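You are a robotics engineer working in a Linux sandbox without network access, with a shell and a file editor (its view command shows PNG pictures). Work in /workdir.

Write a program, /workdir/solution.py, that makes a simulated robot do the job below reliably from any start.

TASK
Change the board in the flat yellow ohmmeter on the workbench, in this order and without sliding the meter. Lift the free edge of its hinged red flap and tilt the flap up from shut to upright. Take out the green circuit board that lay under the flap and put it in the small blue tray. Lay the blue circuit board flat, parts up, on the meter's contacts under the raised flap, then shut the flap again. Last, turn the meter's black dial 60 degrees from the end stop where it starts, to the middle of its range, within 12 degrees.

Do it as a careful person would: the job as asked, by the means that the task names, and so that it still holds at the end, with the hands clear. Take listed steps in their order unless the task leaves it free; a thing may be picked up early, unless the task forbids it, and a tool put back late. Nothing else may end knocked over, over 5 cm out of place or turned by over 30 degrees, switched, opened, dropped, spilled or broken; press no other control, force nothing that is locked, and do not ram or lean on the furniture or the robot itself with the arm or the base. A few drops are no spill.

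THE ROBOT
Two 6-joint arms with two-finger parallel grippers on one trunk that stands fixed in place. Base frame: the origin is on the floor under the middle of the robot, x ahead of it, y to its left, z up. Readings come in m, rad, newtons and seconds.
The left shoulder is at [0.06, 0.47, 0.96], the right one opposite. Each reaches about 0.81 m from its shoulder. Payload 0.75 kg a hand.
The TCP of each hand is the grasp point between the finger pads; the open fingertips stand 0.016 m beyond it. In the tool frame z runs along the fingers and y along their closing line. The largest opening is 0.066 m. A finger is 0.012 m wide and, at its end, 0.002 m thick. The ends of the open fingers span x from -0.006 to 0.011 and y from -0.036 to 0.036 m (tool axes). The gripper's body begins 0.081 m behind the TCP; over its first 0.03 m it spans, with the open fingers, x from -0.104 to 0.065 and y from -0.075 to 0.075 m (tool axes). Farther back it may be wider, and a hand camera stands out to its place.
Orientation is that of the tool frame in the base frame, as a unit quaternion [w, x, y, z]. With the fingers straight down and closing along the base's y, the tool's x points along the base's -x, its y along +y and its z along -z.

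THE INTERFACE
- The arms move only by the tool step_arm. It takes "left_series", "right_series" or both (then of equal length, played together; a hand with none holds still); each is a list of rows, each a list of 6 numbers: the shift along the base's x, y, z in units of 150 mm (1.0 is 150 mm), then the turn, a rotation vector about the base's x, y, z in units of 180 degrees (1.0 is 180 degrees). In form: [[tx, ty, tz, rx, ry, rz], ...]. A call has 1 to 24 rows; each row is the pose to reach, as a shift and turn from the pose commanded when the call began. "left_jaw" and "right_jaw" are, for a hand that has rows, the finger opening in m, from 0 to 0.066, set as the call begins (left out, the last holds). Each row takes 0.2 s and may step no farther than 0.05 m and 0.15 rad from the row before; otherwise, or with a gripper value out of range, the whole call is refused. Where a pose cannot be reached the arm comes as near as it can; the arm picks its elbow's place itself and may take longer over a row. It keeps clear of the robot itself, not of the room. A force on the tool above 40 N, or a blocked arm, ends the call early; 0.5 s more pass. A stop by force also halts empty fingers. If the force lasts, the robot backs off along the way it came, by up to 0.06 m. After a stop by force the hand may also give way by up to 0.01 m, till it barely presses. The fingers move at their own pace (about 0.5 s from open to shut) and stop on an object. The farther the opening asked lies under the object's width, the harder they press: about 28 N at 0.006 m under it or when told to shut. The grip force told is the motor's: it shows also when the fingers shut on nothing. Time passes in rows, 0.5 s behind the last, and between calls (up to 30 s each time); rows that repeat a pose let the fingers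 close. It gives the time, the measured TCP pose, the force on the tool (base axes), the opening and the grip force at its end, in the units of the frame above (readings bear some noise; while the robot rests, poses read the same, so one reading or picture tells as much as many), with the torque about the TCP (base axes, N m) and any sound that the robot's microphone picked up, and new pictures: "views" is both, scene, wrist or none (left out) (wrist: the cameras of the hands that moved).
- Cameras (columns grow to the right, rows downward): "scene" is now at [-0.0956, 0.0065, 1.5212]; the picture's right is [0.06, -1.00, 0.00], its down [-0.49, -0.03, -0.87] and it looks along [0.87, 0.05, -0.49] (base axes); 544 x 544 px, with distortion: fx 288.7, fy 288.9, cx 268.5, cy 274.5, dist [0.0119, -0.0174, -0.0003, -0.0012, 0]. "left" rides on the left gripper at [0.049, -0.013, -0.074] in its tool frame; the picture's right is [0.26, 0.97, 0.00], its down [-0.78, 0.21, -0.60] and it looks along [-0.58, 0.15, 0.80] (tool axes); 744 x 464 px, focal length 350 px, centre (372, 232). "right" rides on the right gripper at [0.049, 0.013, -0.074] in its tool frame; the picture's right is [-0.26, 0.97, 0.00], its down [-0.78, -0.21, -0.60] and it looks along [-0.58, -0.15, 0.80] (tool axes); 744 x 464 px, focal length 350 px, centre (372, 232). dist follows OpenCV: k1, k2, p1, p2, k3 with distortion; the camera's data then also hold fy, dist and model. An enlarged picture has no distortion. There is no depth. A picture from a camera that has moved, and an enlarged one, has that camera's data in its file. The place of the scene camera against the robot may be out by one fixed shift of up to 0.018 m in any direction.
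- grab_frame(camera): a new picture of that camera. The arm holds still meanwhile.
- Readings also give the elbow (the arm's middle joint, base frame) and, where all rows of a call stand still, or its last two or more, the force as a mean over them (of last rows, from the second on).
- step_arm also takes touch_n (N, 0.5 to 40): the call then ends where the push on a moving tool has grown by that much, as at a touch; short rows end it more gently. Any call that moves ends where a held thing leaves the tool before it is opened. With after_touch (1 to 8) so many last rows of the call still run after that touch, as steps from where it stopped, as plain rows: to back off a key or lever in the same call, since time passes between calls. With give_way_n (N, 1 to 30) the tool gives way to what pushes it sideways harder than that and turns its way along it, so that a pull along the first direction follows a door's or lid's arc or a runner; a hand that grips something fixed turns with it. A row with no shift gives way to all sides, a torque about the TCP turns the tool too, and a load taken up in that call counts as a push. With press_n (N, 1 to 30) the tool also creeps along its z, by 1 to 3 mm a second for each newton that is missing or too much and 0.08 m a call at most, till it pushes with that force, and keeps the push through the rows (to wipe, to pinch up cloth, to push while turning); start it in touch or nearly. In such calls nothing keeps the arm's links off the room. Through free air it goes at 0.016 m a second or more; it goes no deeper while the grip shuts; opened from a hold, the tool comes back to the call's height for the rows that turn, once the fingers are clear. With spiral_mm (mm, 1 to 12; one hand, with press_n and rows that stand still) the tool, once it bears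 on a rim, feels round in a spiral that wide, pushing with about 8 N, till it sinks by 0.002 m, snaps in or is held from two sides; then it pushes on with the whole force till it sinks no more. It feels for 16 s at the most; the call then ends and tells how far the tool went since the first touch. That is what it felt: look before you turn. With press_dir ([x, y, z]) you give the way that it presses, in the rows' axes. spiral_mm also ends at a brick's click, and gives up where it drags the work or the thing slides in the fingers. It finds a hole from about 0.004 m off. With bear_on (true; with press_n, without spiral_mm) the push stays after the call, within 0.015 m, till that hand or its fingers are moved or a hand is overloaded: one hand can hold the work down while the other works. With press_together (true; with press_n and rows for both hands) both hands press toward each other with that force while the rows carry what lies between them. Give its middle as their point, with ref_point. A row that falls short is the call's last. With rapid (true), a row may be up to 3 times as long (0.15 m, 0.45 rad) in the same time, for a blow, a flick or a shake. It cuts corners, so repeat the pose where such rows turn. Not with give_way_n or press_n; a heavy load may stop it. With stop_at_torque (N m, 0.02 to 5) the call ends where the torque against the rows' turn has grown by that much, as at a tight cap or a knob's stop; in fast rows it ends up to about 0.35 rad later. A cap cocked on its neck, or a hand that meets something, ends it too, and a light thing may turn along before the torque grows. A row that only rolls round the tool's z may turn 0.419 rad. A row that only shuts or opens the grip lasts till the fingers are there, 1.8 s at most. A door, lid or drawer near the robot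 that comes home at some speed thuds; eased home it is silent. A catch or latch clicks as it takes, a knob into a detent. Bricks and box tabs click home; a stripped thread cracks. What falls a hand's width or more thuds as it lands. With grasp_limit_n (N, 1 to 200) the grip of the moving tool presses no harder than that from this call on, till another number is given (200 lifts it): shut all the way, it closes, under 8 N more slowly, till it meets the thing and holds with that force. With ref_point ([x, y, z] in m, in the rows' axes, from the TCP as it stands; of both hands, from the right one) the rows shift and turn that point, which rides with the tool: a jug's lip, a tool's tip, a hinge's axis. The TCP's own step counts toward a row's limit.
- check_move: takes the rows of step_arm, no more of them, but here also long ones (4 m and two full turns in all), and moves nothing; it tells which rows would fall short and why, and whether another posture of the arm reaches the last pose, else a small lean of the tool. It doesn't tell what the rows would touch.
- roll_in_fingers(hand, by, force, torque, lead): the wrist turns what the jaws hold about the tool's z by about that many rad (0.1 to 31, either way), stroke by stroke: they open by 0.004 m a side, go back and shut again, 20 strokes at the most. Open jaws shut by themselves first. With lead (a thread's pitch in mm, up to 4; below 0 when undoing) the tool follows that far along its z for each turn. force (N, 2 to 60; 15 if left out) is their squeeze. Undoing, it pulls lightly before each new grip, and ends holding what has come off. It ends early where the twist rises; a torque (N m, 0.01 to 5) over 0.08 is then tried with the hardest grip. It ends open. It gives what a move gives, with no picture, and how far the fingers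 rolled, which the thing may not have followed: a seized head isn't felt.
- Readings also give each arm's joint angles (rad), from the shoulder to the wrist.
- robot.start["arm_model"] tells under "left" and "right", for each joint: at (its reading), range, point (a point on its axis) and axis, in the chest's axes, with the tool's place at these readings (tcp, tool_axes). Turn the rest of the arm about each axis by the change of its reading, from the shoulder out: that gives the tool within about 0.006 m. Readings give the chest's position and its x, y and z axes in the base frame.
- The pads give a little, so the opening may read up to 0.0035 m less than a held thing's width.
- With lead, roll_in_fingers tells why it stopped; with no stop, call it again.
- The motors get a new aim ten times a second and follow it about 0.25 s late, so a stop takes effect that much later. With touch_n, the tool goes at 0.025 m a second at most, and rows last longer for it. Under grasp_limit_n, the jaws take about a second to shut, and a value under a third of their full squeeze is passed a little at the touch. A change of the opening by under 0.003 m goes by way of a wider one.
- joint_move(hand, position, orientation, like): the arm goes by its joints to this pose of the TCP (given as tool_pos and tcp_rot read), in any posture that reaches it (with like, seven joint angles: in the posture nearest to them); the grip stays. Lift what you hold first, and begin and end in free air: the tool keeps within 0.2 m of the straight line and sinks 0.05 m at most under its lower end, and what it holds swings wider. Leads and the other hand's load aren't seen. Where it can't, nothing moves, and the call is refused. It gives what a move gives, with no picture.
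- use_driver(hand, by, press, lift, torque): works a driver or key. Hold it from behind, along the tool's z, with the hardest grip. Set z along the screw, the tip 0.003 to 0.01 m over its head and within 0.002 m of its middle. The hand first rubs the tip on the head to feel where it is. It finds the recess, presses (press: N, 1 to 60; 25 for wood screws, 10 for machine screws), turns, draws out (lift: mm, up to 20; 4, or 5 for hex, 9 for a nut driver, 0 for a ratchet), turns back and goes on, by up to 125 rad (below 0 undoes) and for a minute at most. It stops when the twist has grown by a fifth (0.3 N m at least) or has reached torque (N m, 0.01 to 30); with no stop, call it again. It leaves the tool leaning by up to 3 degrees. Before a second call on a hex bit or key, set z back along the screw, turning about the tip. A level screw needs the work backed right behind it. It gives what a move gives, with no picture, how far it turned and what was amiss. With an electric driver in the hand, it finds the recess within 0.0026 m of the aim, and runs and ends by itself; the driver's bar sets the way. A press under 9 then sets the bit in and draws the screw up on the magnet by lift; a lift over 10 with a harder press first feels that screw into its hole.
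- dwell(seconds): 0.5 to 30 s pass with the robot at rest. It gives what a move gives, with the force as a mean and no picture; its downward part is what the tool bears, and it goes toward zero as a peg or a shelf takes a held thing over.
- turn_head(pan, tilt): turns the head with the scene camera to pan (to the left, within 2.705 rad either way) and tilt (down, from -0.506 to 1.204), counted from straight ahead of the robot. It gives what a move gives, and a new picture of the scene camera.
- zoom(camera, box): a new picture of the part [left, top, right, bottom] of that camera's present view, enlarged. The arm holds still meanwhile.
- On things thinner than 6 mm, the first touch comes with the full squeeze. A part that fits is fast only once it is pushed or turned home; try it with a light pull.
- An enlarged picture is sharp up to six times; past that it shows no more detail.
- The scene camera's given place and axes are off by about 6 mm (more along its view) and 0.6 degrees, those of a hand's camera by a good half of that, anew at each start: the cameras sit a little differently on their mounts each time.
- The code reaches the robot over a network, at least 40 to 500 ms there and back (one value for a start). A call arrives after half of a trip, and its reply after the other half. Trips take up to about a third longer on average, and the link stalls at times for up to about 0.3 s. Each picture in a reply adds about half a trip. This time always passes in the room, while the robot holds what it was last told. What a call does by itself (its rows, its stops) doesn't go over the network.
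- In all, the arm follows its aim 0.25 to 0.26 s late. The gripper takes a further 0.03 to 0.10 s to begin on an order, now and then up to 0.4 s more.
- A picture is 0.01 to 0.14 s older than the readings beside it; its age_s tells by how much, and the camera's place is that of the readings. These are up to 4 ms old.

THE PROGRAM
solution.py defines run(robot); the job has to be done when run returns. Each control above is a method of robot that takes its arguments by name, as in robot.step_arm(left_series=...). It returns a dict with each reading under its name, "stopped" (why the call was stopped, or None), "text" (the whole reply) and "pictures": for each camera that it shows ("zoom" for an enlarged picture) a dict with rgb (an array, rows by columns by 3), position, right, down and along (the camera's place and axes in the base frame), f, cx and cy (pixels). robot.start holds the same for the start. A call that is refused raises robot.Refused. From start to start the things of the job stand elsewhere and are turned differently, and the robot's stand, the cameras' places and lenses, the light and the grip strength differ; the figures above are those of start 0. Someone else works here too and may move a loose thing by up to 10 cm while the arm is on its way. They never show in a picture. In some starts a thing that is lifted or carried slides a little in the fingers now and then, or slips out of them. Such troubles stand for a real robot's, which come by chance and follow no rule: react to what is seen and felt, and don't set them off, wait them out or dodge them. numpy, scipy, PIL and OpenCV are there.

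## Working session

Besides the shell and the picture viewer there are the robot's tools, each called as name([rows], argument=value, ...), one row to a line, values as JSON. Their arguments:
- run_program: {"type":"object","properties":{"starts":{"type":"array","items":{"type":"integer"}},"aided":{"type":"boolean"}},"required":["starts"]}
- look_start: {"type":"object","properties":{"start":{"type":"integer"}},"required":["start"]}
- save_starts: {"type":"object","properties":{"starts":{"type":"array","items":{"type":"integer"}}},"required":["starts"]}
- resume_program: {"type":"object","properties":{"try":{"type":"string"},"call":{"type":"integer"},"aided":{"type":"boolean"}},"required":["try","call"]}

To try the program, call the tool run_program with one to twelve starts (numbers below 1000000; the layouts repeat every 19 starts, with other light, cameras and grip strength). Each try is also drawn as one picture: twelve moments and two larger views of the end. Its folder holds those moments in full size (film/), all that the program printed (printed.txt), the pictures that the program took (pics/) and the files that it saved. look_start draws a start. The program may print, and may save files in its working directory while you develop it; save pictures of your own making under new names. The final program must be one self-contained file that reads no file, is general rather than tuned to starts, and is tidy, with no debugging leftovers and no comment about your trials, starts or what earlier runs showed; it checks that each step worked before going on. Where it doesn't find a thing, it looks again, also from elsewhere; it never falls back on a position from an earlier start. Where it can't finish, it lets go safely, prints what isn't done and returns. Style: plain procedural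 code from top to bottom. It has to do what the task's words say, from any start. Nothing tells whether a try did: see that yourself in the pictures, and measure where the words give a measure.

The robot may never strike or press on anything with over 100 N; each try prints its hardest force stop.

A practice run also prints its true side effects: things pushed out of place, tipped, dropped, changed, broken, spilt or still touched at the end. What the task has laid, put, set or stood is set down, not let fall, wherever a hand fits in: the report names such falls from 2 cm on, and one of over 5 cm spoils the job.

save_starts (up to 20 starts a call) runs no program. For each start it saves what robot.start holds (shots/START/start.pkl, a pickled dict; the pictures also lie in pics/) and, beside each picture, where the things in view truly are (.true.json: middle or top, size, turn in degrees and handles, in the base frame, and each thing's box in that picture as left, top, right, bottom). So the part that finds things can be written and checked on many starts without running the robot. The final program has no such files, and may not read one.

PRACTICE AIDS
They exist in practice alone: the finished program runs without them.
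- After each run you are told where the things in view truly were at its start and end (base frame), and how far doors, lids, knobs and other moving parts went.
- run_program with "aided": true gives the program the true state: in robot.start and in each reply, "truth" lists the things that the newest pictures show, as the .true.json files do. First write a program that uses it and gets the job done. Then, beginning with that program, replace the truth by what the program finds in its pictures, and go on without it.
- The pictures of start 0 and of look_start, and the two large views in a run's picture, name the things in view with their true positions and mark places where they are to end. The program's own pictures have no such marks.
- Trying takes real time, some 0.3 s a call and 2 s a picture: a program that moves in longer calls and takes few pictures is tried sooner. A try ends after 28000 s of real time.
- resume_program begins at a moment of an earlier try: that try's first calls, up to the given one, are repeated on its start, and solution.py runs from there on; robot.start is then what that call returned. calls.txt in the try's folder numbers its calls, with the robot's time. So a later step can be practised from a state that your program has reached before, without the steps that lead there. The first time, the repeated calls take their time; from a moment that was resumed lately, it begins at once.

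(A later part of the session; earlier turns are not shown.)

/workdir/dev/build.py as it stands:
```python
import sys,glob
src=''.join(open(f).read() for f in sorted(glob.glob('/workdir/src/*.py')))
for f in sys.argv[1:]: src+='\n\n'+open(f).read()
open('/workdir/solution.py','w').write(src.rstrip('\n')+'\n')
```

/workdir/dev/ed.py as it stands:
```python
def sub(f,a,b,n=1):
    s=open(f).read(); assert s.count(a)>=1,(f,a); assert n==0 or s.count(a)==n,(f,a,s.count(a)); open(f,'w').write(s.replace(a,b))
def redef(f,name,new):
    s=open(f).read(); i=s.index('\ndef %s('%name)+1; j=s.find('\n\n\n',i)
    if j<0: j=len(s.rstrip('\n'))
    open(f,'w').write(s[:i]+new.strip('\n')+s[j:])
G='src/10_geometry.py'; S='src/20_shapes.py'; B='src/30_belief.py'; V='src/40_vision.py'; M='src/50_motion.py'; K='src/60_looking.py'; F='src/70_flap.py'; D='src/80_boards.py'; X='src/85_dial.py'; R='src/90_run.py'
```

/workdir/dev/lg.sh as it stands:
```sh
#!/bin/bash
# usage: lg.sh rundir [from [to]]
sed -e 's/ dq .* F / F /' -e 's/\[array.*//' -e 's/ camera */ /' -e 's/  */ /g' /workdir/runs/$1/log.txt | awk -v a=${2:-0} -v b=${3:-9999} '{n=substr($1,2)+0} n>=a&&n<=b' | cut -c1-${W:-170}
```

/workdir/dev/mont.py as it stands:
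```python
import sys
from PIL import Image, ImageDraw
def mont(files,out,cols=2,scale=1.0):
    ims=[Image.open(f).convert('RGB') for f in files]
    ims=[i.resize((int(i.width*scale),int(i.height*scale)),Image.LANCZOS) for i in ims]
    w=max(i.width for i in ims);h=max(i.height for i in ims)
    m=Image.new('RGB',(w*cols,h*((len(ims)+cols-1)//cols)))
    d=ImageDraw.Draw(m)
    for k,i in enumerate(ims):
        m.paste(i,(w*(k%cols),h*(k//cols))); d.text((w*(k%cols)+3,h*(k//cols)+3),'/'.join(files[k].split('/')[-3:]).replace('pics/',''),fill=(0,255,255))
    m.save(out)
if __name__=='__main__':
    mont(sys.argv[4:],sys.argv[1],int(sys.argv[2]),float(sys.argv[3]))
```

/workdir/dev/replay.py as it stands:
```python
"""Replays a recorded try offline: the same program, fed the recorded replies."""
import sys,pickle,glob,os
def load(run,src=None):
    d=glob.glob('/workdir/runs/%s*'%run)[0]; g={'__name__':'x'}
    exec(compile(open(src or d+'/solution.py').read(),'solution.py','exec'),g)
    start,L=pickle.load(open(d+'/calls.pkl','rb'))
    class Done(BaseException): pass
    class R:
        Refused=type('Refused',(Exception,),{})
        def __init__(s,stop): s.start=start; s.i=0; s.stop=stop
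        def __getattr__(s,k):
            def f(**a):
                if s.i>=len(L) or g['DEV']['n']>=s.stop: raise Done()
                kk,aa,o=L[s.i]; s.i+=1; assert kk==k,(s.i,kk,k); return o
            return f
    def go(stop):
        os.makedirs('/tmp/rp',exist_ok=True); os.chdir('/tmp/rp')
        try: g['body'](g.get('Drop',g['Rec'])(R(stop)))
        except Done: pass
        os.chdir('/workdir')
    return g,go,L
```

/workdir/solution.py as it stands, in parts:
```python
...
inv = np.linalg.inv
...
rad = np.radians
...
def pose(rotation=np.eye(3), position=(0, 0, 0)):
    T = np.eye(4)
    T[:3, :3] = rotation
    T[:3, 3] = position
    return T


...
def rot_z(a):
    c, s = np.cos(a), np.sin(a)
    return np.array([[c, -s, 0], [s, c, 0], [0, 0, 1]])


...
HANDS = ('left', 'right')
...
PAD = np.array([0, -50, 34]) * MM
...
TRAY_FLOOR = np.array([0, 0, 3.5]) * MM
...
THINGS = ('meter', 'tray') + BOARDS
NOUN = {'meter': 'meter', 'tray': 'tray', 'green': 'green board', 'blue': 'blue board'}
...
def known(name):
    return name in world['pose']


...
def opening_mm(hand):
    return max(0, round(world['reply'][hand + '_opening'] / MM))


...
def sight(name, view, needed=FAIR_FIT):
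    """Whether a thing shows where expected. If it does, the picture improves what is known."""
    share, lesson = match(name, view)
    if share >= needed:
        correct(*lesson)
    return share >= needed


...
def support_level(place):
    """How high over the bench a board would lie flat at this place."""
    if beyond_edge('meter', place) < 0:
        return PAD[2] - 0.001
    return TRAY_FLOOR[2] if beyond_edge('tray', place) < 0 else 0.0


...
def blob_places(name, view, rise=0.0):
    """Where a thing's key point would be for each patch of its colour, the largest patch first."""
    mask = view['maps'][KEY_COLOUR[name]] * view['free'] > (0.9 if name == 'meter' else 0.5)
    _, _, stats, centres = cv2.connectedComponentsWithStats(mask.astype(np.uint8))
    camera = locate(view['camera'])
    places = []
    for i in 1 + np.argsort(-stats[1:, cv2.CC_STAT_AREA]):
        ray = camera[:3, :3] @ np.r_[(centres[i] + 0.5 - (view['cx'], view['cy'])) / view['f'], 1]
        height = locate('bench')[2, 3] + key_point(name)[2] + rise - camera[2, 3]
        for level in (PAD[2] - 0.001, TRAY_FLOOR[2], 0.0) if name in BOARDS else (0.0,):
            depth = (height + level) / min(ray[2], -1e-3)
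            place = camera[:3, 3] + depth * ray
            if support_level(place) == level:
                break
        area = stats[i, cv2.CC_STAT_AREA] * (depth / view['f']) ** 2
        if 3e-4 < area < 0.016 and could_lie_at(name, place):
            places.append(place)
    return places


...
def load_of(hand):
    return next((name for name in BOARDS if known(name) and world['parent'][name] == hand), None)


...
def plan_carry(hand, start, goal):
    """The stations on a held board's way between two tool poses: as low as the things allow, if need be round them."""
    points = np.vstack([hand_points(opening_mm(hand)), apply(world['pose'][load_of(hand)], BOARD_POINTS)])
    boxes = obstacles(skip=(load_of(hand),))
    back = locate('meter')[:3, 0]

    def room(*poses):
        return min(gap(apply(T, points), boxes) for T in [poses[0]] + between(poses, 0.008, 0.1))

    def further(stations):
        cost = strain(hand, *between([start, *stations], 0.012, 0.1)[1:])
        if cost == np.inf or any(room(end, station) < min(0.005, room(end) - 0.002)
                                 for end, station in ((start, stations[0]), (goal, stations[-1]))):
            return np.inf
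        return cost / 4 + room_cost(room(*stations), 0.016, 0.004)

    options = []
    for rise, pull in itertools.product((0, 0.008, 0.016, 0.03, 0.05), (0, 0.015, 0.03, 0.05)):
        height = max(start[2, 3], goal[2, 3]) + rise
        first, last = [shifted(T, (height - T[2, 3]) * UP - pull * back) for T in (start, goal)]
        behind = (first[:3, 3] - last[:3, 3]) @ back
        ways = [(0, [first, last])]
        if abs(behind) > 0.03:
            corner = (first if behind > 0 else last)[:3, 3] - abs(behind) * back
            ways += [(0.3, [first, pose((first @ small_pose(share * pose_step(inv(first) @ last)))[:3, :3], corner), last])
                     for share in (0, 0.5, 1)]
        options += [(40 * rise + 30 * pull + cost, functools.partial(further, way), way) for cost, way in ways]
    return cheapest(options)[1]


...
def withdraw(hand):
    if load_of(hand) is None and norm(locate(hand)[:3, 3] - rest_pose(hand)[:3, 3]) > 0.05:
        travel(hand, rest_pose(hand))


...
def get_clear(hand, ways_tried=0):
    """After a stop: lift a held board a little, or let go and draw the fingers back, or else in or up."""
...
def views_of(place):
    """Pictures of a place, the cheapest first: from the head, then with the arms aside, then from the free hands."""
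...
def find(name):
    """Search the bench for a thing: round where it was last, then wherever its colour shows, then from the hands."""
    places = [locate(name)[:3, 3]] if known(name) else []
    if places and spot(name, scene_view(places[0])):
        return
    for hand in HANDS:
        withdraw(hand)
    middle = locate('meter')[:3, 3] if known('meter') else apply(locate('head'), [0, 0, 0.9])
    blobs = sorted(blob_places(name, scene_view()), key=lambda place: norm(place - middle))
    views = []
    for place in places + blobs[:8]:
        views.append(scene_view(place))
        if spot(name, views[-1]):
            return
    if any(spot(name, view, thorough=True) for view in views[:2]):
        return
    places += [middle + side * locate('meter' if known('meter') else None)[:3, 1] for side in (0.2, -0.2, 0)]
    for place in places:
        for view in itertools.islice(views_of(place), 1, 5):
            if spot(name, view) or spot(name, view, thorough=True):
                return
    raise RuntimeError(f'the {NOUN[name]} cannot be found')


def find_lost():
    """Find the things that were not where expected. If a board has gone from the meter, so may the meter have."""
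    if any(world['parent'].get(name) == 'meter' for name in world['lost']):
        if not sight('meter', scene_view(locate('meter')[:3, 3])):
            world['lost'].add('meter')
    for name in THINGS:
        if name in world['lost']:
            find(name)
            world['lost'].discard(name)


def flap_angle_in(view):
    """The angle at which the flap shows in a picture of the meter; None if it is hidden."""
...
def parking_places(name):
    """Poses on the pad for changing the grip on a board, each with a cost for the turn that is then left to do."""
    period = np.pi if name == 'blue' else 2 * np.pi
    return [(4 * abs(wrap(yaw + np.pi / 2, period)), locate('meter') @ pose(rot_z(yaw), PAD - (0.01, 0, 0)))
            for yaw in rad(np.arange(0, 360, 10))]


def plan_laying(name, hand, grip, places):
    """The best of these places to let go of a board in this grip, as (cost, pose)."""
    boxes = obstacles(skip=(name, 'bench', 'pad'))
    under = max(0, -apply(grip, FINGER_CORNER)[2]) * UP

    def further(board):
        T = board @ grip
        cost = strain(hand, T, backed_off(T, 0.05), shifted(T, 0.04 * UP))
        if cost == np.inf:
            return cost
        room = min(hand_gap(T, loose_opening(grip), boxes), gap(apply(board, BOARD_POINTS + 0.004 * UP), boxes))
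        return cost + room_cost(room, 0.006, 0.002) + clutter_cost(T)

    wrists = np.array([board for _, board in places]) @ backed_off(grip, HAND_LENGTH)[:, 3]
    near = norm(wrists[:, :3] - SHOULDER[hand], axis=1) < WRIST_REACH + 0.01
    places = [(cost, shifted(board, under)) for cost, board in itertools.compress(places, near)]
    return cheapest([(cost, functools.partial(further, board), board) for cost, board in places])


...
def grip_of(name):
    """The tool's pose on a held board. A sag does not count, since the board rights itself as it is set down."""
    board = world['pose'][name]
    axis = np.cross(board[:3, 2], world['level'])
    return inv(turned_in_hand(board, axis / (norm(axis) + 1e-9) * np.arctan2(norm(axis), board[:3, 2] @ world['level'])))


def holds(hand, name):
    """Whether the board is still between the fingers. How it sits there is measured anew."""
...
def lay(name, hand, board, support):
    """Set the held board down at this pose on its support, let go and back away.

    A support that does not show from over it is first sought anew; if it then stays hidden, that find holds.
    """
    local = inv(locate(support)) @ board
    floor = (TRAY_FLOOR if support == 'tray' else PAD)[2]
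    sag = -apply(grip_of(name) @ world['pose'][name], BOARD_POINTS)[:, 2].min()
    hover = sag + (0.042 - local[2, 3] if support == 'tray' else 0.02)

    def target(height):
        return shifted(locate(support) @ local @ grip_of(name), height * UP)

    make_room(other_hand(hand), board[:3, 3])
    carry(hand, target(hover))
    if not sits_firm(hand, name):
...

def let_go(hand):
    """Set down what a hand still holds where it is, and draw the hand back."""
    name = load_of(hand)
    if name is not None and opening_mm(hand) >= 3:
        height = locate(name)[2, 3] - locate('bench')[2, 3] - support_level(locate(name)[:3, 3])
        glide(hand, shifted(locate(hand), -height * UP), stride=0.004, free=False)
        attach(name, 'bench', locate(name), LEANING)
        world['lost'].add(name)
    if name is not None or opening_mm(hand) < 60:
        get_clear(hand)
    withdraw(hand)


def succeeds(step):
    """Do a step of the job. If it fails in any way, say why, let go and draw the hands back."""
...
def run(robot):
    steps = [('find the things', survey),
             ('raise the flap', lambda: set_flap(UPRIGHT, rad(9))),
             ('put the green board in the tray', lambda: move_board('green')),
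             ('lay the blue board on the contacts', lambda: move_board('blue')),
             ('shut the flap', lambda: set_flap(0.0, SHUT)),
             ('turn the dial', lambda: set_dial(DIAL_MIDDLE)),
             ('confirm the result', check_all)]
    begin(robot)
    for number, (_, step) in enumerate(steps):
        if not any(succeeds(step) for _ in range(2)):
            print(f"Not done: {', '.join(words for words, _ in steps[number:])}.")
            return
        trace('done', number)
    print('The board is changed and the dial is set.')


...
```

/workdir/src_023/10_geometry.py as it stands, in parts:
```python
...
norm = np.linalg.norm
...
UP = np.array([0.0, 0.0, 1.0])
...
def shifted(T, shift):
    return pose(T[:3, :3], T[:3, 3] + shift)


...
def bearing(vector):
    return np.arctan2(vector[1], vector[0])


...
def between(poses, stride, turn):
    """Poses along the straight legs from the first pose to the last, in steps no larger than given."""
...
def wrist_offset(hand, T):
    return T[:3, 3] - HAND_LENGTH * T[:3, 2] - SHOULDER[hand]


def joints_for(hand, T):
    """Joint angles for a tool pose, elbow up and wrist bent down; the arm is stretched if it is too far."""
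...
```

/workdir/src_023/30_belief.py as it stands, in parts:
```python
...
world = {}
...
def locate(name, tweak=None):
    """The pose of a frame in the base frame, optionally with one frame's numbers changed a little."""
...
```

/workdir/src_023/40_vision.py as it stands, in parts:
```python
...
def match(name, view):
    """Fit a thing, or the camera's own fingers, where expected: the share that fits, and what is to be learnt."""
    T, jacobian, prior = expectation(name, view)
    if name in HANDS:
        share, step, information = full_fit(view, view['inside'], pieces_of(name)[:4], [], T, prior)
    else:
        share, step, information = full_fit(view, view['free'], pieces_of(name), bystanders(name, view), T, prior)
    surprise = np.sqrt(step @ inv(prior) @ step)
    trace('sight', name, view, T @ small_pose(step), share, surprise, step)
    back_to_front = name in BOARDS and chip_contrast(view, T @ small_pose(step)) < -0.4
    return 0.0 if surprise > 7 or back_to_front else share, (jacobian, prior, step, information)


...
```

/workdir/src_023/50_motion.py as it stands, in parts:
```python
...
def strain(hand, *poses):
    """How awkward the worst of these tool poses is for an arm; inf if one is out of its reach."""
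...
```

run_program(starts=[132,133,134,135,136,137])

```text
start 132: the program ran to its end; ended at 313 s after 149 calls; force stops 0; side effects: none; picture: runs/024_start132/film.png
truly, at the start (base frame, m): ohmmeter clamp middle [0.66, -0.16, 0.871], turned to -0.0 degrees (shut 0.0, open 100.0); circuit board middle [0.668, -0.16, 0.84], turned 90.0 degrees; parts tray middle [0.685, 0.185, 0.812], turned 25.0 degrees; circuit board middle [0.642, -0.261, 0.806], turned 103.0 degrees; ohmmeter contacts top [0.668, -0.16, 0.834], turned -90.0 degrees; ohmmeter range dial middle [0.646, -0.065, 0.846], turned to -0.0 degrees (shut 0.0, open 120.0); battery middle [0.651, -0.33, 0.807], turned -180.0 degrees; ohmmeter middle [0.668, -0.11, 0.833], turned -90.0 degrees
truly, at the end (base frame, m): ohmmeter clamp middle [0.659, -0.16, 0.871], turned to -0.0 degrees (shut 0.0, open 100.0); circuit board middle [0.688, 0.181, 0.81], turned 116.0 degrees; parts tray middle [0.685, 0.185, 0.812], turned 25.0 degrees; circuit board middle [0.668, -0.16, 0.84], turned 90.0 degrees; ohmmeter range dial middle [0.645, -0.065, 0.846], turned to 59.6 degrees (shut 0.0, open 120.0); hand brush middle [0.615, -0.68, 0.839], turned 93.0 degrees
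truly, parts that move: ohmmeter clamp turns from 0 (shut) to 100 (open) degrees: -0 at the start, -0 to 92.7 on the way, -0 at the end; ohmmeter range dial turns from 0 (shut) to 120 (open) degrees: -0 at the start, -0 to 59.6 on the way, 59.6 at the end; pillar drill chuck guard turns from 0 (shut) to 120 (open) degrees: 0 at the start, 0 to 0 on the way, 0 at the end; pillar drill chuck turns from 0 (shut) to 360 (open) degrees: 0 at the start, 0 to 0 on the way, 0 at the end; pillar drill quill slides from 0 (shut) to 60 (open) mm: -0 at the start, -0 to -0 on the way, -0 at the end; pillar drill feed lever turns from 0 (shut) to 90 (open) degrees: -0 at the start, -0 to -0 on the way, -0 at the end; soldering station temperature dial turns from 0 (shut) to 180 (open) degrees: 0 at the start, 0 to 0 on the way, 0 at the end; workshop bench third drawer slides from 0 (shut) to 330 (open) mm: 0 at the start, 0 to 0 on the way, 0 at the end
{'tray', 'up'}
FAKE 17 meter -91 46
FAKE 52 tray 149 77
The board is changed and the dial is set.
calls 149 cpu 55

start 133: the program ran to its end; ended at 304 s after 123 calls; force stops 0; side effects: none; picture: runs/024_start133/film.png
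truly, at the start (base frame, m): ohmmeter clamp middle [0.6, -0.088, 0.871], turned to -0.0 degrees (shut 0.0, open 100.0); circuit board middle [0.608, -0.088, 0.84], turned 90.0 degrees; parts tray middle [0.661, 0.14, 0.812], turned -165.0 degrees; circuit board middle [0.69, -0.218, 0.806], turned 134.0 degrees; ohmmeter range dial middle [0.586, 0.007, 0.846], turned to -0.0 degrees (shut 0.0, open 120.0); battery middle [0.59, -0.258, 0.807], turned 180.0 degrees; ohmmeter middle [0.608, -0.038, 0.833], turned -90.0 degrees
truly, at the end (base frame, m): ohmmeter clamp middle [0.6, -0.087, 0.871], turned to -0.0 degrees (shut 0.0, open 100.0); circuit board middle [0.659, 0.138, 0.81], turned 104.0 degrees; parts tray middle [0.661, 0.14, 0.812], turned -165.0 degrees; circuit board middle [0.606, -0.086, 0.84], turned 91.0 degrees; ohmmeter contacts top [0.608, -0.087, 0.834], turned -90.0 degrees; ohmmeter range dial middle [0.586, 0.008, 0.846], turned to 58.8 degrees (shut 0.0, open 120.0); hand brush middle [0.615, -0.58, 0.839], turned 93.0 degrees
truly, parts that move: ohmmeter clamp turns from 0 (shut) to 100 (open) degrees: -0 at the start, -0 to 92.7 on the way, -0 at the end; ohmmeter range dial turns from 0 (shut) to 120 (open) degrees: -0 at the start, -0 to 58.8 on the way, 58.8 at the end; pillar drill chuck guard turns from 0 (shut) to 120 (open) degrees: 0 at the start, 0 to 0 on the way, 0 at the end; pillar drill chuck turns from 0 (shut) to 360 (open) degrees: 0 at the start, 0 to 0 on the way, 0 at the end; pillar drill quill slides from 0 (shut) to 60 (open) mm: -0 at the start, -0 to -0 on the way, -0 at the end; pillar drill feed lever turns from 0 (shut) to 90 (open) degrees: -0 at the start, -0 to -0 on the way, -0 at the end; workshop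 bench third drawer slides from 0 (shut) to 330 (open) mm: 0 at the start, 0 to 0 on the way, 0 at the end; soldering station temperature dial turns from 0 (shut) to 180 (open) degrees: 0 at the start, 0 to 0 on the way, 0 at the end
{'green', 'tray'}
FAKE 27 meter 87 63
FAKE 58 tray 137 74
The board is changed and the dial is set.
calls 123 cpu 77

start 134: the program ran to its end; ended at 387 s after 126 calls; force stops 0; side effects: board1 on the floor; picture: runs/024_start134/film.png
truly, at the start (base frame, m): ohmmeter clamp middle [0.402, 0.518, 0.871], turned to -0.0 degrees (shut 0.0, open 100.0); circuit board middle [0.407, 0.523, 0.84], turned 135.0 degrees; parts tray middle [0.183, 0.733, 0.812], turned 48.0 degrees; circuit board middle [0.579, 0.518, 0.806], turned -72.0 degrees; ohmmeter contacts top [0.407, 0.523, 0.834], turned -45.0 degrees; ohmmeter range dial middle [0.325, 0.575, 0.846], turned to -0.0 degrees (shut 0.0, open 120.0); ohmmeter middle [0.372, 0.559, 0.833], turned -45.0 degrees; battery middle [0.515, 0.39, 0.807], turned -135.0 degrees; pillar drill switch middle [0.491, 0.746, 1.07], turned to -0.0 degrees (shut 0.0, open 50.0)
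truly, at the end (base frame, m): ohmmeter clamp middle [0.444, 0.56, 0.926], turned to 92.9 degrees (shut 0.0, open 100.0); parts tray middle [0.183, 0.733, 0.812], turned 48.0 degrees; circuit board middle [0.579, 0.518, 0.806], turned -72.0 degrees; ohmmeter contacts top [0.407, 0.523, 0.834], turned -45.0 degrees; ohmmeter range dial middle [0.325, 0.575, 0.846], turned to 0.0 degrees (shut 0.0, open 120.0); ohmmeter middle [0.372, 0.559, 0.833], turned -45.0 degrees; battery middle [0.516, 0.389, 0.807], turned -135.0 degrees
truly, parts that move: ohmmeter clamp turns from 0 (shut) to 100 (open) degrees: -0 at the start, -0 to 92.9 on the way, 92.9 at the end; ohmmeter range dial turns from 0 (shut) to 120 (open) degrees: -0 at the start, -0 to -0 on the way, 0 at the end; pillar drill switch turns from 0 (shut) to 50 (open) degrees: -0 at the start, -0 to -0 on the way, -0 at the end; pillar drill chuck guard turns from 0 (shut) to 120 (open) degrees: 0 at the start, 0 to 0 on the way, 0 at the end; pillar drill chuck turns from 0 (shut) to 360 (open) degrees: 0 at the start, 0 to 0 on the way, 0 at the end; workshop bench second drawer slides from 0 (shut) to 330 (open) mm: 0 at the start, 0 to 0 on the way, 0 at the end; pillar drill quill slides from 0 (shut) to 60 (open) mm: -0 at the start, -0 to -0 on the way, -0 at the end; disc sander disc turns from 0 (shut) to 360 (open) degrees: -0 at the start, -0 to -0 on the way, -0 at the end
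{'tray', 'down'}
FAKE 44 tray 132 31
Trouble: the tray cannot be found.
Trouble: the green board cannot be found.
Not done: put the green board in the tray, lay the blue board on the contacts, shut the flap, turn the dial, confirm the result.
calls 126 cpu 202

start 135: the program ran to its end; ended at 293 s after 120 calls; force stops 0; side effects: none; picture: runs/024_start135/film.png
truly, at the start (base frame, m): ohmmeter clamp middle [0.6, -0.063, 0.871], turned to -0.0 degrees (shut 0.0, open 100.0); circuit board middle [0.608, -0.063, 0.84], turned 90.0 degrees; parts tray middle [0.664, 0.188, 0.812], turned -152.0 degrees; circuit board middle [0.696, -0.166, 0.806], turned -24.0 degrees; ohmmeter range dial middle [0.586, 0.032, 0.846], turned to -0.0 degrees (shut 0.0, open 120.0); ohmmeter middle [0.608, -0.013, 0.833], turned -90.0 degrees; battery middle [0.59, -0.233, 0.807], turned 180.0 degrees
truly, at the end (base frame, m): ohmmeter clamp middle [0.6, -0.063, 0.871], turned to -0.0 degrees (shut 0.0, open 100.0); circuit board middle [0.669, 0.183, 0.81], turned 117.0 degrees; parts tray middle [0.664, 0.188, 0.812], turned -152.0 degrees; circuit board middle [0.605, -0.063, 0.84], turned -87.0 degrees; ohmmeter contacts top [0.608, -0.063, 0.834], turned -89.0 degrees; ohmmeter range dial middle [0.585, 0.032, 0.846], turned to 60.5 degrees (shut 0.0, open 120.0); hand brush middle [0.615, -0.68, 0.839], turned 93.0 degrees
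truly, parts that move: ohmmeter clamp turns from 0 (shut) to 100 (open) degrees: -0 at the start, -0 to 93.1 on the way, -0 at the end; ohmmeter range dial turns from 0 (shut) to 120 (open) degrees: -0 at the start, -0 to 60.5 on the way, 60.5 at the end; pillar drill chuck guard turns from 0 (shut) to 120 (open) degrees: 0 at the start, 0 to 0 on the way, 0 at the end; pillar drill chuck turns from 0 (shut) to 360 (open) degrees: 0 at the start, 0 to 0 on the way, 0 at the end; pillar drill quill slides from 0 (shut) to 60 (open) mm: -0 at the start, -0 to -0 on the way, -0 at the end; pillar drill feed lever turns from 0 (shut) to 90 (open) degrees: -0 at the start, -0 to -0 on the way, -0 at the end; pillar drill switch turns from 0 (shut) to 50 (open) degrees: -0 at the start, -0 to -0 on the way, -0 at the end; workshop bench third drawer slides from 0 (shut) to 330 (open) mm: 0 at the start, 0 to 0 on the way, 0 at the end
{'tray', 'up'}
FAKE 17 meter -98 34
FAKE 52 tray 186 60
The board is changed and the dial is set.
calls 120 cpu 68

start 136: the program ran to its end; ended at 342 s after 143 calls; force stops 0; side effects: none; picture: runs/024_start136/film.png
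truly, at the start (base frame, m): ohmmeter clamp middle [0.6, -0.135, 0.871], turned to -0.0 degrees (shut 0.0, open 100.0); circuit board middle [0.608, -0.135, 0.84], turned 90.0 degrees; parts tray middle [0.624, 0.131, 0.812], turned 136.0 degrees; circuit board middle [0.725, -0.237, 0.806], turned 168.0 degrees; ohmmeter range dial middle [0.586, -0.04, 0.846], turned to -0.0 degrees (shut 0.0, open 120.0); ohmmeter middle [0.608, -0.085, 0.833], turned -90.0 degrees; battery middle [0.59, -0.305, 0.807], turned 180.0 degrees
truly, at the end (base frame, m): ohmmeter clamp middle [0.599, -0.135, 0.871], turned to -0.0 degrees (shut 0.0, open 100.0); circuit board middle [0.615, 0.129, 0.81], turned 136.0 degrees; parts tray middle [0.624, 0.131, 0.812], turned 136.0 degrees; circuit board middle [0.606, -0.137, 0.84], turned -90.0 degrees; ohmmeter contacts top [0.607, -0.135, 0.834], turned -90.0 degrees; ohmmeter range dial middle [0.586, -0.04, 0.846], turned to 60.8 degrees (shut 0.0, open 120.0)
truly, parts that move: ohmmeter clamp turns from 0 (shut) to 100 (open) degrees: -0 at the start, -0 to 91.7 on the way, -0 at the end; ohmmeter range dial turns from 0 (shut) to 120 (open) degrees: -0 at the start, -0 to 60.8 on the way, 60.8 at the end; pillar drill chuck guard turns from 0 (shut) to 120 (open) degrees: 0 at the start, 0 to 0 on the way, 0 at the end; pillar drill chuck turns from 0 (shut) to 360 (open) degrees: 0 at the start, 0 to 0 on the way, 0 at the end; pillar drill quill slides from 0 (shut) to 60 (open) mm: -0 at the start, -0 to -0 on the way, -0 at the end; disc sander switch turns from 0 (shut) to 50 (open) degrees: -0 at the start, -0 to -0 on the way, -0 at the end; workshop bench second drawer slides from 0 (shut) to 330 (open) mm: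 0 at the start, 0 to 0 on the way, 0 at the end; pillar drill feed lever turns from 0 (shut) to 90 (open) degrees: -0 at the start, -0 to -0 on the way, -0 at the end
{'tray', 'up'}
FAKE 20 meter 84 77
FAKE 56 tray 91 42
The board is changed and the dial is set.
calls 143 cpu 62

start 137: the program ran to its end; ended at 650 s after 351 calls; force stops 0; side effects: none; picture: runs/024_start137/film.png
truly, at the start (base frame, m): ohmmeter clamp middle [0.6, -0.04, 0.871], turned to -0.0 degrees (shut 0.0, open 100.0); circuit board middle [0.608, -0.04, 0.84], turned 90.0 degrees; parts tray middle [0.686, 0.218, 0.812], turned 162.0 degrees; circuit board middle [0.7, -0.15, 0.806], turned 83.0 degrees; ohmmeter range dial middle [0.586, 0.055, 0.846], turned to -0.0 degrees (shut 0.0, open 120.0); battery middle [0.59, -0.21, 0.807], turned 180.0 degrees; ohmmeter middle [0.608, 0.01, 0.833], turned -90.0 degrees
truly, at the end (base frame, m): ohmmeter clamp middle [0.66, -0.04, 0.926], turned to 93.0 degrees (shut 0.0, open 100.0); circuit board middle [0.682, 0.221, 0.81], turned 80.0 degrees; parts tray middle [0.686, 0.218, 0.812], turned 162.0 degrees; circuit board middle [0.705, -0.146, 0.806], turned 84.0 degrees; ohmmeter contacts top [0.608, -0.04, 0.834], turned -90.0 degrees; ohmmeter range dial middle [0.586, 0.055, 0.846], turned to 0.0 degrees (shut 0.0, open 120.0); hand brush middle [0.615, -0.53, 0.839], turned 93.0 degrees
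truly, parts that move: ohmmeter clamp turns from 0 (shut) to 100 (open) degrees: -0 at the start, -0 to 93 on the way, 93 at the end; ohmmeter range dial turns from 0 (shut) to 120 (open) degrees: -0 at the start, -0 to -0 on the way, 0 at the end; pillar drill chuck guard turns from 0 (shut) to 120 (open) degrees: 0 at the start, 0 to 0 on the way, 0 at the end; pillar drill chuck turns from 0 (shut) to 360 (open) degrees: 0 at the start, 0 to 0 on the way, 0 at the end; pillar drill quill slides from 0 (shut) to 60 (open) mm: -0 at the start, -0 to -0 on the way, -0 at the end; pillar drill feed lever turns from 0 (shut) to 90 (open) degrees: -0 at the start, -0 to -0 on the way, -0 at the end; soldering station temperature dial turns from 0 (shut) to 180 (open) degrees: 0 at the start, 0 to 0 on the way, 0 at the end; workshop bench third drawer slides from 0 (shut) to 330 (open) mm: 0 at the start, 0 to 0 on the way, 0 at the end
{'blue', 'tray'}
FAKE 37 tray 257 44
Trouble: the left hand finds no clear way for the board.
FAKE 81 meter -82 62
Trouble: the right hand finds no clear way for the board.
Trouble: the blue board does not get into place.
Not done: lay the blue board on the contacts, shut the flap, turn the dial, confirm the result.
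calls 351 cpu 229
```

```bash
cd /workdir; W=118 dev/lg.sh 024_start134 44 95 | sed -e 's/ miss.*open/ open/' -e 's/surprise/s/' -e 's/ \[[^]]*\]$//' | head -70
```

```text
[44] move left at [433.1 509.6 865.6] open 0.0065
[44] FAKE tray 131.53075657569775 0.0306434653998498
[44] state green left
[45] sight meter left share 0.70 s 0.9
[45] sight green left share 0.76 s 1.4
[47] move left at [165. 763.5 865.4] open 0.0064
[48] sight meter left share 0.00 s 0.0
[48] sight green left share 0.73 s 1.1
[49] sight tray left share 0.12 s 1.3
[49] sight meter left share 0.00 s 0.0
[50] sight tray scene share 0.04 s 0.5
[50] doubt left ('tray',) 6.421890296850137
[58] move left at [ 48.2 882.1 867. ] open 0.0064
[61] move left at [299.3 625.8 898.7] open 0.0064
[65] move left at [105.2 823.3 899.9] open 0.0064
[68] move left at [335.3 544.2 900.7] open 0.0064
[72] move left at [362.8 518.3 900.2] open 0.0064
[76] move left at [222.9 661.9 902.3] open 0.0064
[79] move left at [474.2 403.1 902.2] open 0.0064
[81] move left at [475.9 402.5 825.1] open 0.0065
[83] move left at [483.7 383.4 853.9] open 0.0184
[85] move left at [ 253.4 358.5 1119.3] open 0.0654
[86] sight tray scene share 0.73 s 0.7
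[93] move left at [428.8 379.6 915.2] open 0.0654
[94] sight left left share 0.92 s 1.9
[95] move left at [432.4 360.4 915.2] open 0.0654
```

```bash
cd /workdir; W=118 dev/lg.sh 024_start137 36 112 | sed -e 's/ miss.*open/ open/' -e 's/surprise/s/' -e 's/ \[[^]]*\]$//' | grep -v doubt | awk '{printf "%s; ",$0}' | sed -e 's/sight //g' -e 's/share //g' | cut -c1-4200
```

```text
[37] move left at [615.2 -50.7 862.5] open 0.0062; [37] FAKE tray 257.48299312875446 0.04370260083329101; [37] state green left; [38] meter left 0.69 s 2.0; [38] green left 0.70 s 1.3; [39] move left at [672.7 165.6 860.5] open 0.0062; [40] meter left 0.61 s 0.7; [40] green left 0.52 s 1.0; [41] tray left 0.00 s 0.0; [41] meter left 0.55 s 1.7; [42] tray scene 0.11 s 0.4; [49] move left at [671.8 365.2 864.9] open 0.0063; [50] tray scene 0.64 s 1.8; [50] state green left; [51] meter left 0.51 s 1.5; [51] green left 0.62 s 0.6; [52] move left at [670.4 365.8 815.1] open 0.0063; [54] move left at [645.2 390.2 832.7] open 0.0186; [55] move left at [ 280.4 506.5 1117.8] open 0.0658; [56] green scene 0.85 s 0.8; [56] state green bench; [57] move left at [653.4 380.2 858.7] open 0.0658; [58] left left 0.54 s 0.6; [58] green left 0.80 s 0.7; [58] meter left 0.00 s 0.0; [59] move left at [668.7 366.8 831.6] open 0.0223; [60] green left 0.69 s 2.5; [60] meter left 0.00 s 0.0; [61] move left at [676.9 361.6 820.8] open 0.0223; [63] move left at [675.5 360.9 825.2] open 0.0064; [63] state green left; [64] meter left 0.00 s 0.0; [64] green left 0.76 s 0.4; [65] move left at [683.5 204.1 862. ] open 0.0064; [66] meter left 0.72 s 1.7; [66] green left 0.66 s 0.5; [67] tray left 0.39 s 1.5; [67] meter left 0.72 s 2.6; [68] tray scene 0.60 s 1.4; [69] move left at [681.4 202.1 836. ] open 0.0064; [70] move left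 at [681.9 203.2 826. ] open 0.0064; [72] move left at [666.9 225.2 867.6] open 0.0224; [73] tray left 0.74 s 1.7; [73] green left 0.73 s 1.2; [73] meter left 0.68 s 0.8; [73] meter@bench [603 16 800] y0 t0 tray@bench [677 225 799] y-17 t0 green@tray [674 229 803] y-99 t0 blue@bench [ 695; [73] SNAP step2; [73] state blue bench; [74] move left at [ 280.9 507.9 1119. ] open 0.0658; [75] move right at [ 673.1 -186.7 857.8] open 0.066; [76] right right 0.73 s 0.3; [76] blue right 0.88 s 1.4; [76] meter right 0.00 s 2.4; [77] move right at [ 693.1 -177. 831.4] open 0.0219; [78] blue right 0.83 s 0.3; [78] meter right 0.00 s 0.0; [79] move right at [ 703.5 -169.9 820.3] open 0.0219; [81] move right at [ 702.7 -167.4 831.5] open 0.0059; [81] FAKE meter -82.26010337399806 0.06150846219385292; [81] state blue right; [82] meter right 0.10 s 0.2; [82] blue right 0.89 s 3.7; [83] move right at [ 702.7 -167.5 821. ] open 0.0059; [85] move right at [ 678.1 -178.8 844.2] open 0.0179; [86] move right at [ 279.6 -502.6 1119.1] open 0.0659; [87] blue scene 0.81 s 1.5; [87] state blue bench; [88] move right at [ 643.7 -177.9 892.4] open 0.0659; [89] right right 0.67 s 0.3; [89] blue right 0.37 s 3.4; [89] meter right 0.20 s 0.6; [90] blue scene 0.79 s 0.2; [91] move right at [ 661.5 -164.9 863.7] open 0.0225; [92] blue right 0.33 s 3.3; [92] meter right 0.27 s 2.3; [93] blue scene 0.75 s 0.1; [94] move right at [ 670.2 -159.1 854.3] open 0.0225; [97] move right at [ 643.2 -172.5 890.3] open 0.0222; [98] blue scene 0.81 s 1.5; [98] state blue bench; [99] move right at [ 644.5 -176.6 892.4] open 0.0662; [100] right right 0.69 s 0.3; [100] blue right 0.37 s 3.2; [100] meter right 0.21 s 0.5; [101] blue scene 0.78 s 0.3; [102] move right at [ 661.2 -164.5 865.1] open 0.0218; [103] blue right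 0.35 s 3.3; [103] meter right 0.28 s 2.1; [104] blue scene 0.76 s 1.0; [105] move right at [ 670. -162.2 854.5] open 0.0218; [108] move right at [ 644.4 -182.9 892.8] open 0.0222; [109] blue scene 0.81 s 1.5; [109] state blue bench; [110] move right at [ 644.9 -178.4 891. ] open 0.0658; [111] right right 0.66 s 0.2; [111] blue right 0.38 s 3.3; [111] meter right 0.22 s 0.4; [112] blue scene 0.79 s 0.3; 
```

```bash
cd /workdir; cat > dev/d137.py <<'E'
import sys; sys.path.insert(0,'/workdir/dev')
from replay import *
import numpy as np, zlib
g,go,L=load('024_start137')
start=pickle.load(open('/workdir/runs/024_start137/calls.pkl','rb'))[0]
rng=g['FAKE']['rng']=np.random.default_rng(zlib.crc32(start['pictures']['scene']['rgb'].tobytes()))
g['FAKE']['todo']={'tray',str(rng.choice(['green','green','blue','up','up','down','dial']))}
old=g['plan_carry']
def pc(hand,s,goal):
    r=old(hand,s,goal)
    if r is None:
        pickle.dump(({k:v for k,v in g['world'].items() if k!='robot'},hand,s,goal),open('/workdir/cases/c137.pkl','wb')); print('NONE at',g['DEV']['n'])
    return r
g['plan_carry']=pc
go(51)
E
python3 dev/d137.py; python3 - <<'E'
exec(open('/workdir/dev/lib.py').read())
w,hand,s,goal=pickle.load(open('/workdir/cases/c137.pkl','rb')); world.update(w)
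print(s[:3,3]*1000,goal[:3,3]*1000,np.degrees([bearing(s[:3,2]),bearing(goal[:3,2])]))
for T in [s]+between([s,goal],0.03,0.2): print('%.1f'%strain(hand,T),round(norm(wrist_offset(hand,T))*1000),joints_for(hand,T).round(2).tolist())
E
python3 dev/mont.py /tmp/a.png 4 0.55 runs/024_start134/pics/0{51,57,59,62,73,80}*zoom* runs/024_start134/o086_tray_s.jpg 2>&1 | tail -1; ls runs/024_start134/pics | sed -n 30,50p | tr '\n' ' '
```

```text
FAKE 37 tray 257 44
NONE at 51
Trouble: the left hand finds no clear way for the board.
[671.5 365.3 864.5] [695.7 228.2 858.7] [-51.6  22.1]
0.0 509 [0.05, 0.78, 1.34, -1.27, 0.8, 1.81]
0.0 489 [-0.03, 0.73, 1.46, -1.43, 0.57, 1.82]
0.3 478 [-0.12, 0.7, 1.52, -1.65, 0.34, 1.88]
2.6 477 [-0.22, 0.69, 1.53, -2.16, 0.12, 2.23]
2.3 486 [-0.33, 0.72, 1.48, 1.89, 0.14, -1.99]
0.2 505 [-0.42, 0.78, 1.37, 1.45, 0.37, -1.69]
0.0 534 [-0.5, 0.87, 1.18, 1.25, 0.61, -1.62]
0.0 569 [-0.57, 1.02, 0.9, 1.1, 0.88, -1.56]
FileNotFoundError: [Errno 2] No such file or directory: 'runs/024_start134/pics/051*zoom*'
017_left.png 019_left.json 019_left.png 022_left.json 022_left.png 023_zoom.json 023_zoom.png 026_zoom.json 026_zoom.png 028_left.json 028_left.png 029_zoom.json 029_zoom.png 033_left.json 033_left.png 035_left.json 035_left.png 045_zoom.json 045_zoom.png 049_left.json 049_left.png 
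```

```bash
cd /workdir; python3 - <<'E'
exec(open('/workdir/dev/lib.py').read())
w,hand,s,goal=pickle.load(open('/workdir/cases/c137.pkl','rb')); world.update(w)
back=locate('meter')[:3,0]
for rise,pull in itertools.product((0,0.016,0.05),(0,0.03,0.05)):
    h=max(s[2,3],goal[2,3])+rise; st=[shifted(T,(h-T[2,3])*UP-pull*back) for T in (s,goal)]
    P=between([s,*st],0.012,0.1)[1:]; Q=np.array([joints_for(hand,T) for T in P])
    print(rise,pull,'%.1f'%strain(hand,*P),'q4min %.2f'%Q[:,4].min(),'q3',Q[:,3].min().round(2),Q[:,3].max().round(2),'q5 %.2f %.2f'%(Q[:,5].min(),Q[:,5].max()))
print(np.degrees(np.arccos(-s[2,2])))
E
ls runs/024_start134/pics | wc -l;  ls runs/024_start134/pics | grep png | tail -22 | tr '\n' ' '
```

```text
0 0 inf q4min 0.08 q3 -2.49 2.13 q5 -2.19 2.52
0 0.03 inf q4min 0.14 q3 -2.9 2.47 q5 -2.54 2.92
0 0.05 inf q4min 0.19 q3 -3.01 2.56 q5 -2.64 3.03
0.016 0 inf q4min 0.06 q3 -2.1 1.76 q5 -1.81 2.13
0.016 0.03 inf q4min 0.11 q3 -2.81 2.29 q5 -2.36 2.83
0.016 0.05 inf q4min 0.15 q3 -2.98 2.43 q5 -2.51 2.99
0.05 0 inf q4min 0.07 q3 -1.32 1.17 q5 -1.44 1.75
0.05 0.03 inf q4min 0.04 q3 -2.03 1.6 q5 -1.67 2.05
0.05 0.05 inf q4min 0.06 q3 -2.76 1.94 q5 -2.02 2.77
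56.830222200896834
150
107_zoom.png 108_zoom.png 109_zoom.png 111_zoom.png 113_left.png 115_left.png 117_left.png 118_zoom.png 121_zoom.png 124_left.png 126_left.png 128_left.png 129_zoom.png 132_zoom.png 134_left.png 136_left.png 138_left.png 139_zoom.png 142_zoom.png 144_left.png 146_left.png 148_left.png 
```

```bash
cd /workdir; for s in 132 133 135 136; do echo "== $s"; W=118 dev/lg.sh 024_start$s | sed -n '/FAKE tray/,/SNAP step2/p' | sed -e 's/ miss.*open.*//' -e 's/ surprise.*//' | grep -v 'doubt\|meter\|SNAP' | awk '{printf "%s; ",$0}' | sed -e 's/sight //g' -e 's/share //g' | cut -c1-700; echo; done; python3 - <<'E'
import pickle,cv2,numpy as np
st,L=pickle.load(open('/workdir/runs/024_start134/calls.pkl','rb'))
ims=[]
for n in (50,59,62,73,80,86):
    p=L[n-1][2].get('pictures') or {}
    if 'zoom' in p:
        im=cv2.resize(p['zoom']['rgb'][...,::-1].copy(),(330,330),interpolation=cv2.INTER_AREA); cv2.putText(im,str(n),(5,20),0,.7,(255,255,255),2); ims.append(im)
    else: print(n,L[n-1][0])
while len(ims)%3: ims.append(ims[0]*0)
cv2.imwrite('/tmp/a.png',np.vstack([np.hstack(ims[i:i+3]) for i in range(0,len(ims),3)]))
E
```

```text
== 132
[52] FAKE tray 148.6746140894785 0.07696045856638775; [52] state green left; [53] green left 0.60; [55] move left at [588.5 215.6 854.7]; [56] green left 0.62; [57] tray left 0.03; [58] tray scene 0.00; [60] move right at [ 273.5 -534.8 1117.4]; [63] tray scene 0.86; [63] state green left; [64] green left 0.67; [66] move left at [670. 201.3 858.7]; [67] green left 0.68; [68] tray left 0.87; [69] move left at [669.2 199.9 829.9]; [70] move left at [672.2 200.7 827.9]; [72] move left at [660.3 230.5 864.6]; [73] tray left 0.82; [73] green left 0.64; 

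== 133
[58] FAKE tray 137.23447807071997 0.07394176306523631; [58] state green left; [59] green left 0.58; [60] move left at [594.3 205.3 855.9]; [61] green left 0.65; [62] tray left 0.00; [63] tray scene 0.00; [64] tray scene 0.79; [64] state green left; [65] green left 0.72; [66] move left at [649.8 158.6 851.6]; [67] green left 0.70; [68] tray left 0.81; [69] move left at [648.6 158.3 828.2]; [70] move left at [650.1 159.3 824.4]; [72] move left at [644.5 190.5 866.7]; [73] tray left 0.81; [73] green left 0.61; 

== 135
[52] FAKE tray 185.80824363196731 0.059954081059966816; [52] state green left; [53] green left 0.58; [54] move left at [596. 191.6 855.6]; [55] green left 0.69; [56] tray left 0.02; [57] tray scene 0.01; [59] move right at [ 278.8 -514.3 1118.1]; [61] tray scene 0.82; [61] state green left; [62] green left 0.68; [63] move left at [655.6 196.1 860.2]; [64] green left 0.69; [65] tray left 0.83; [66] move left at [656.7 200.1 829.3]; [67] move left at [660.6 199.6 829.2]; [69] move left at [644.8 227.5 864.4]; [70] tray left 0.92; [70] green left 0.64; 

== 136
[56] FAKE tray 91.29920802773799 0.041776202547846794; [56] state green left; [57] green left 0.70; [58] move left at [597. 191.5 856.3]; [59] green left 0.67; [60] tray left 0.00; [61] tray scene 0.01; [62] tray scene 0.82; [62] state green left; [63] green left 0.69; [64] move right at [ 273.4 -537.9 1121.1]; [65] move left at [601.7 149.3 860.2]; [66] green left 0.66; [67] tray left 0.61; [68] move left at [593.8 155. 832.4]; [69] move left at [596.9 150.8 829.7]; [71] move left at [574.4 172.6 865.6]; [72] tray left 0.88; [72] green left 0.67; 
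```

View /tmp/a.png

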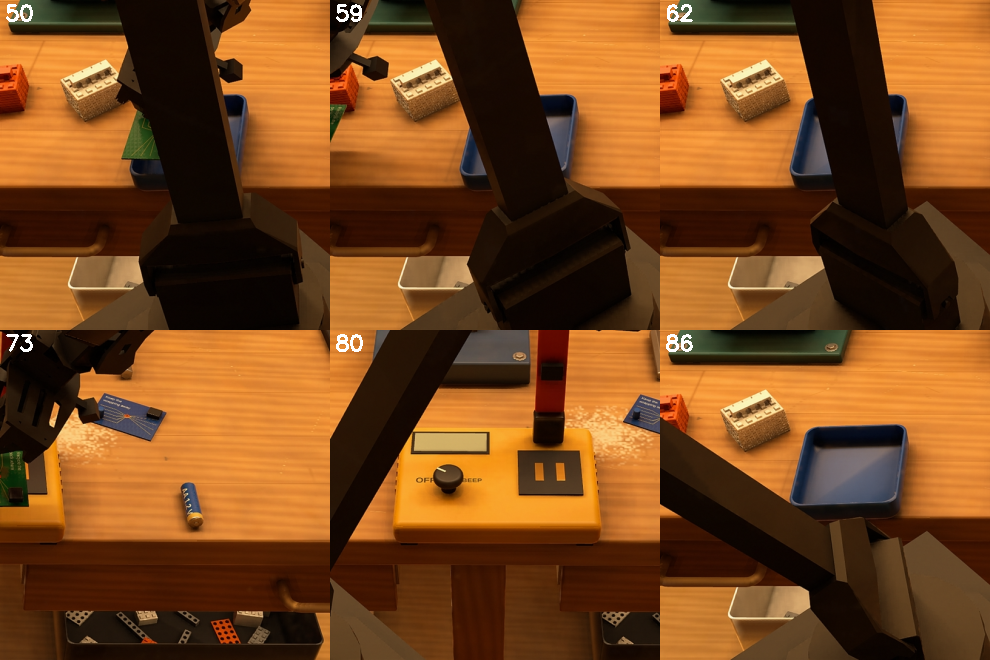

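```bash
cd /workdir; python3 - <<'E'
exec(open('dev/ed.py').read())
redef(K,'find_lost','''
def find_lost():
    """Find the things that were not where expected, after making sure of the meter, by which they are sought."""
    if world['lost'] - {'tray'}:
        world['lost'].add('meter')
        if any(sight('meter', view) for view in itertools.islice(views_of(locate('meter')[:3, 3]), 2)):
            world['lost'].discard('meter')
    for name in THINGS:
        if name in world['lost']:
            find(name)
            world['lost'].discard(name)
''')
sub(K,"""    places += [middle + side * locate('meter' if known('meter') else None)[:3, 1] for side in (0.2, -0.2, 0)]
""","""    if not any(load_of(hand) for hand in HANDS):
        places += [middle + side * locate('meter' if known('meter') else None)[:3, 1] for side in (0.2, -0.2, 0)]
""")
sub(V,"return PAD[2] - 0.001\n","return PAD[2]\n")
sub(V,"for level in (PAD[2] - 0.001, TRAY","for level in (PAD[2], TRAY")
sub(M,"itertools.product((0, 0.008, 0.016, 0.03, 0.05), (0, 0.015, 0.03, 0.05))","itertools.product((0, 0.008, 0.016, 0.03, 0.05, 0.08, 0.12), (0, 0.015, 0.03, 0.05))")
sub(D,"    floor = (TRAY_FLOOR if support == 'tray' else PAD)[2]\n","    floor = support_level(board[:3, 3])\n")
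sub(D,"""def plan_laying(""",'''def spare_places(name):
    """Poses for putting a board by: on the pad, or else on the bench beside the meter, well back from the bench's edge."""
    here = locate(name)[:3, 3]
    spots = [locate('meter') @ pose(rot_z(yaw), (back, side * aside, 0)) for yaw, back, side, aside in itertools.product(
        rad(np.arange(0, 360, 15)), (0.03, 0.06), (1, -1), np.arange(0.15, 0.36, 0.04))]
    return parking_places(name) + [(20 + 10 * norm(T[:3, 3] - here), T) for T in spots if support_level(T[:3, 3]) == 0]


def plan_laying(''')
redef(R,'let_go','''
def let_go(hand):
    """Set down what a hand still holds in a safe place, and draw the hand back."""
    for _ in range(4):
        name = load_of(hand)
        if name is not None and holds(hand, name):
            board = plan_laying(name, hand, grip_of(name), spare_places(name))[1]
            if board is None:
                raise RuntimeError(f'there is no safe place for the {NOUN[name]}')
            lay(name, hand, board, 'meter')
    if load_of(hand) is not None or opening_mm(hand) < 60:
        get_clear(hand)
    withdraw(hand)
''')
sub(R,"for _ in range(2)):","for _ in range(3)):")
E
cp /workdir/runs/024_start134/solution.py /tmp/s.py; python3 - <<'E'
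exec(open('/workdir/dev/lib.py').read())
w,hand,s,goal=pickle.load(open('/workdir/cases/c137.pkl','rb')); world.update(w)
t=time.time(); st=plan_carry(hand,s,goal); print([T[:3,3]*1000 for T in st] if st else None,time.time()-t)
t=time.time(); c,b=plan_laying('green',hand,grip_of('green'),spare_places('green')); print(c,(inv(locate('meter'))@b)[:3,3]*1000,time.time()-t)
E
python3 dev/build.py dev/tail.py dev/moved.py
```

```text
[array([671.5, 365.3, 944.5]), array([695.7, 228.2, 944.5])] 0.21400141716003418
2.3047895365666546 [-10. -50.  34.] 0.07452249526977539
```

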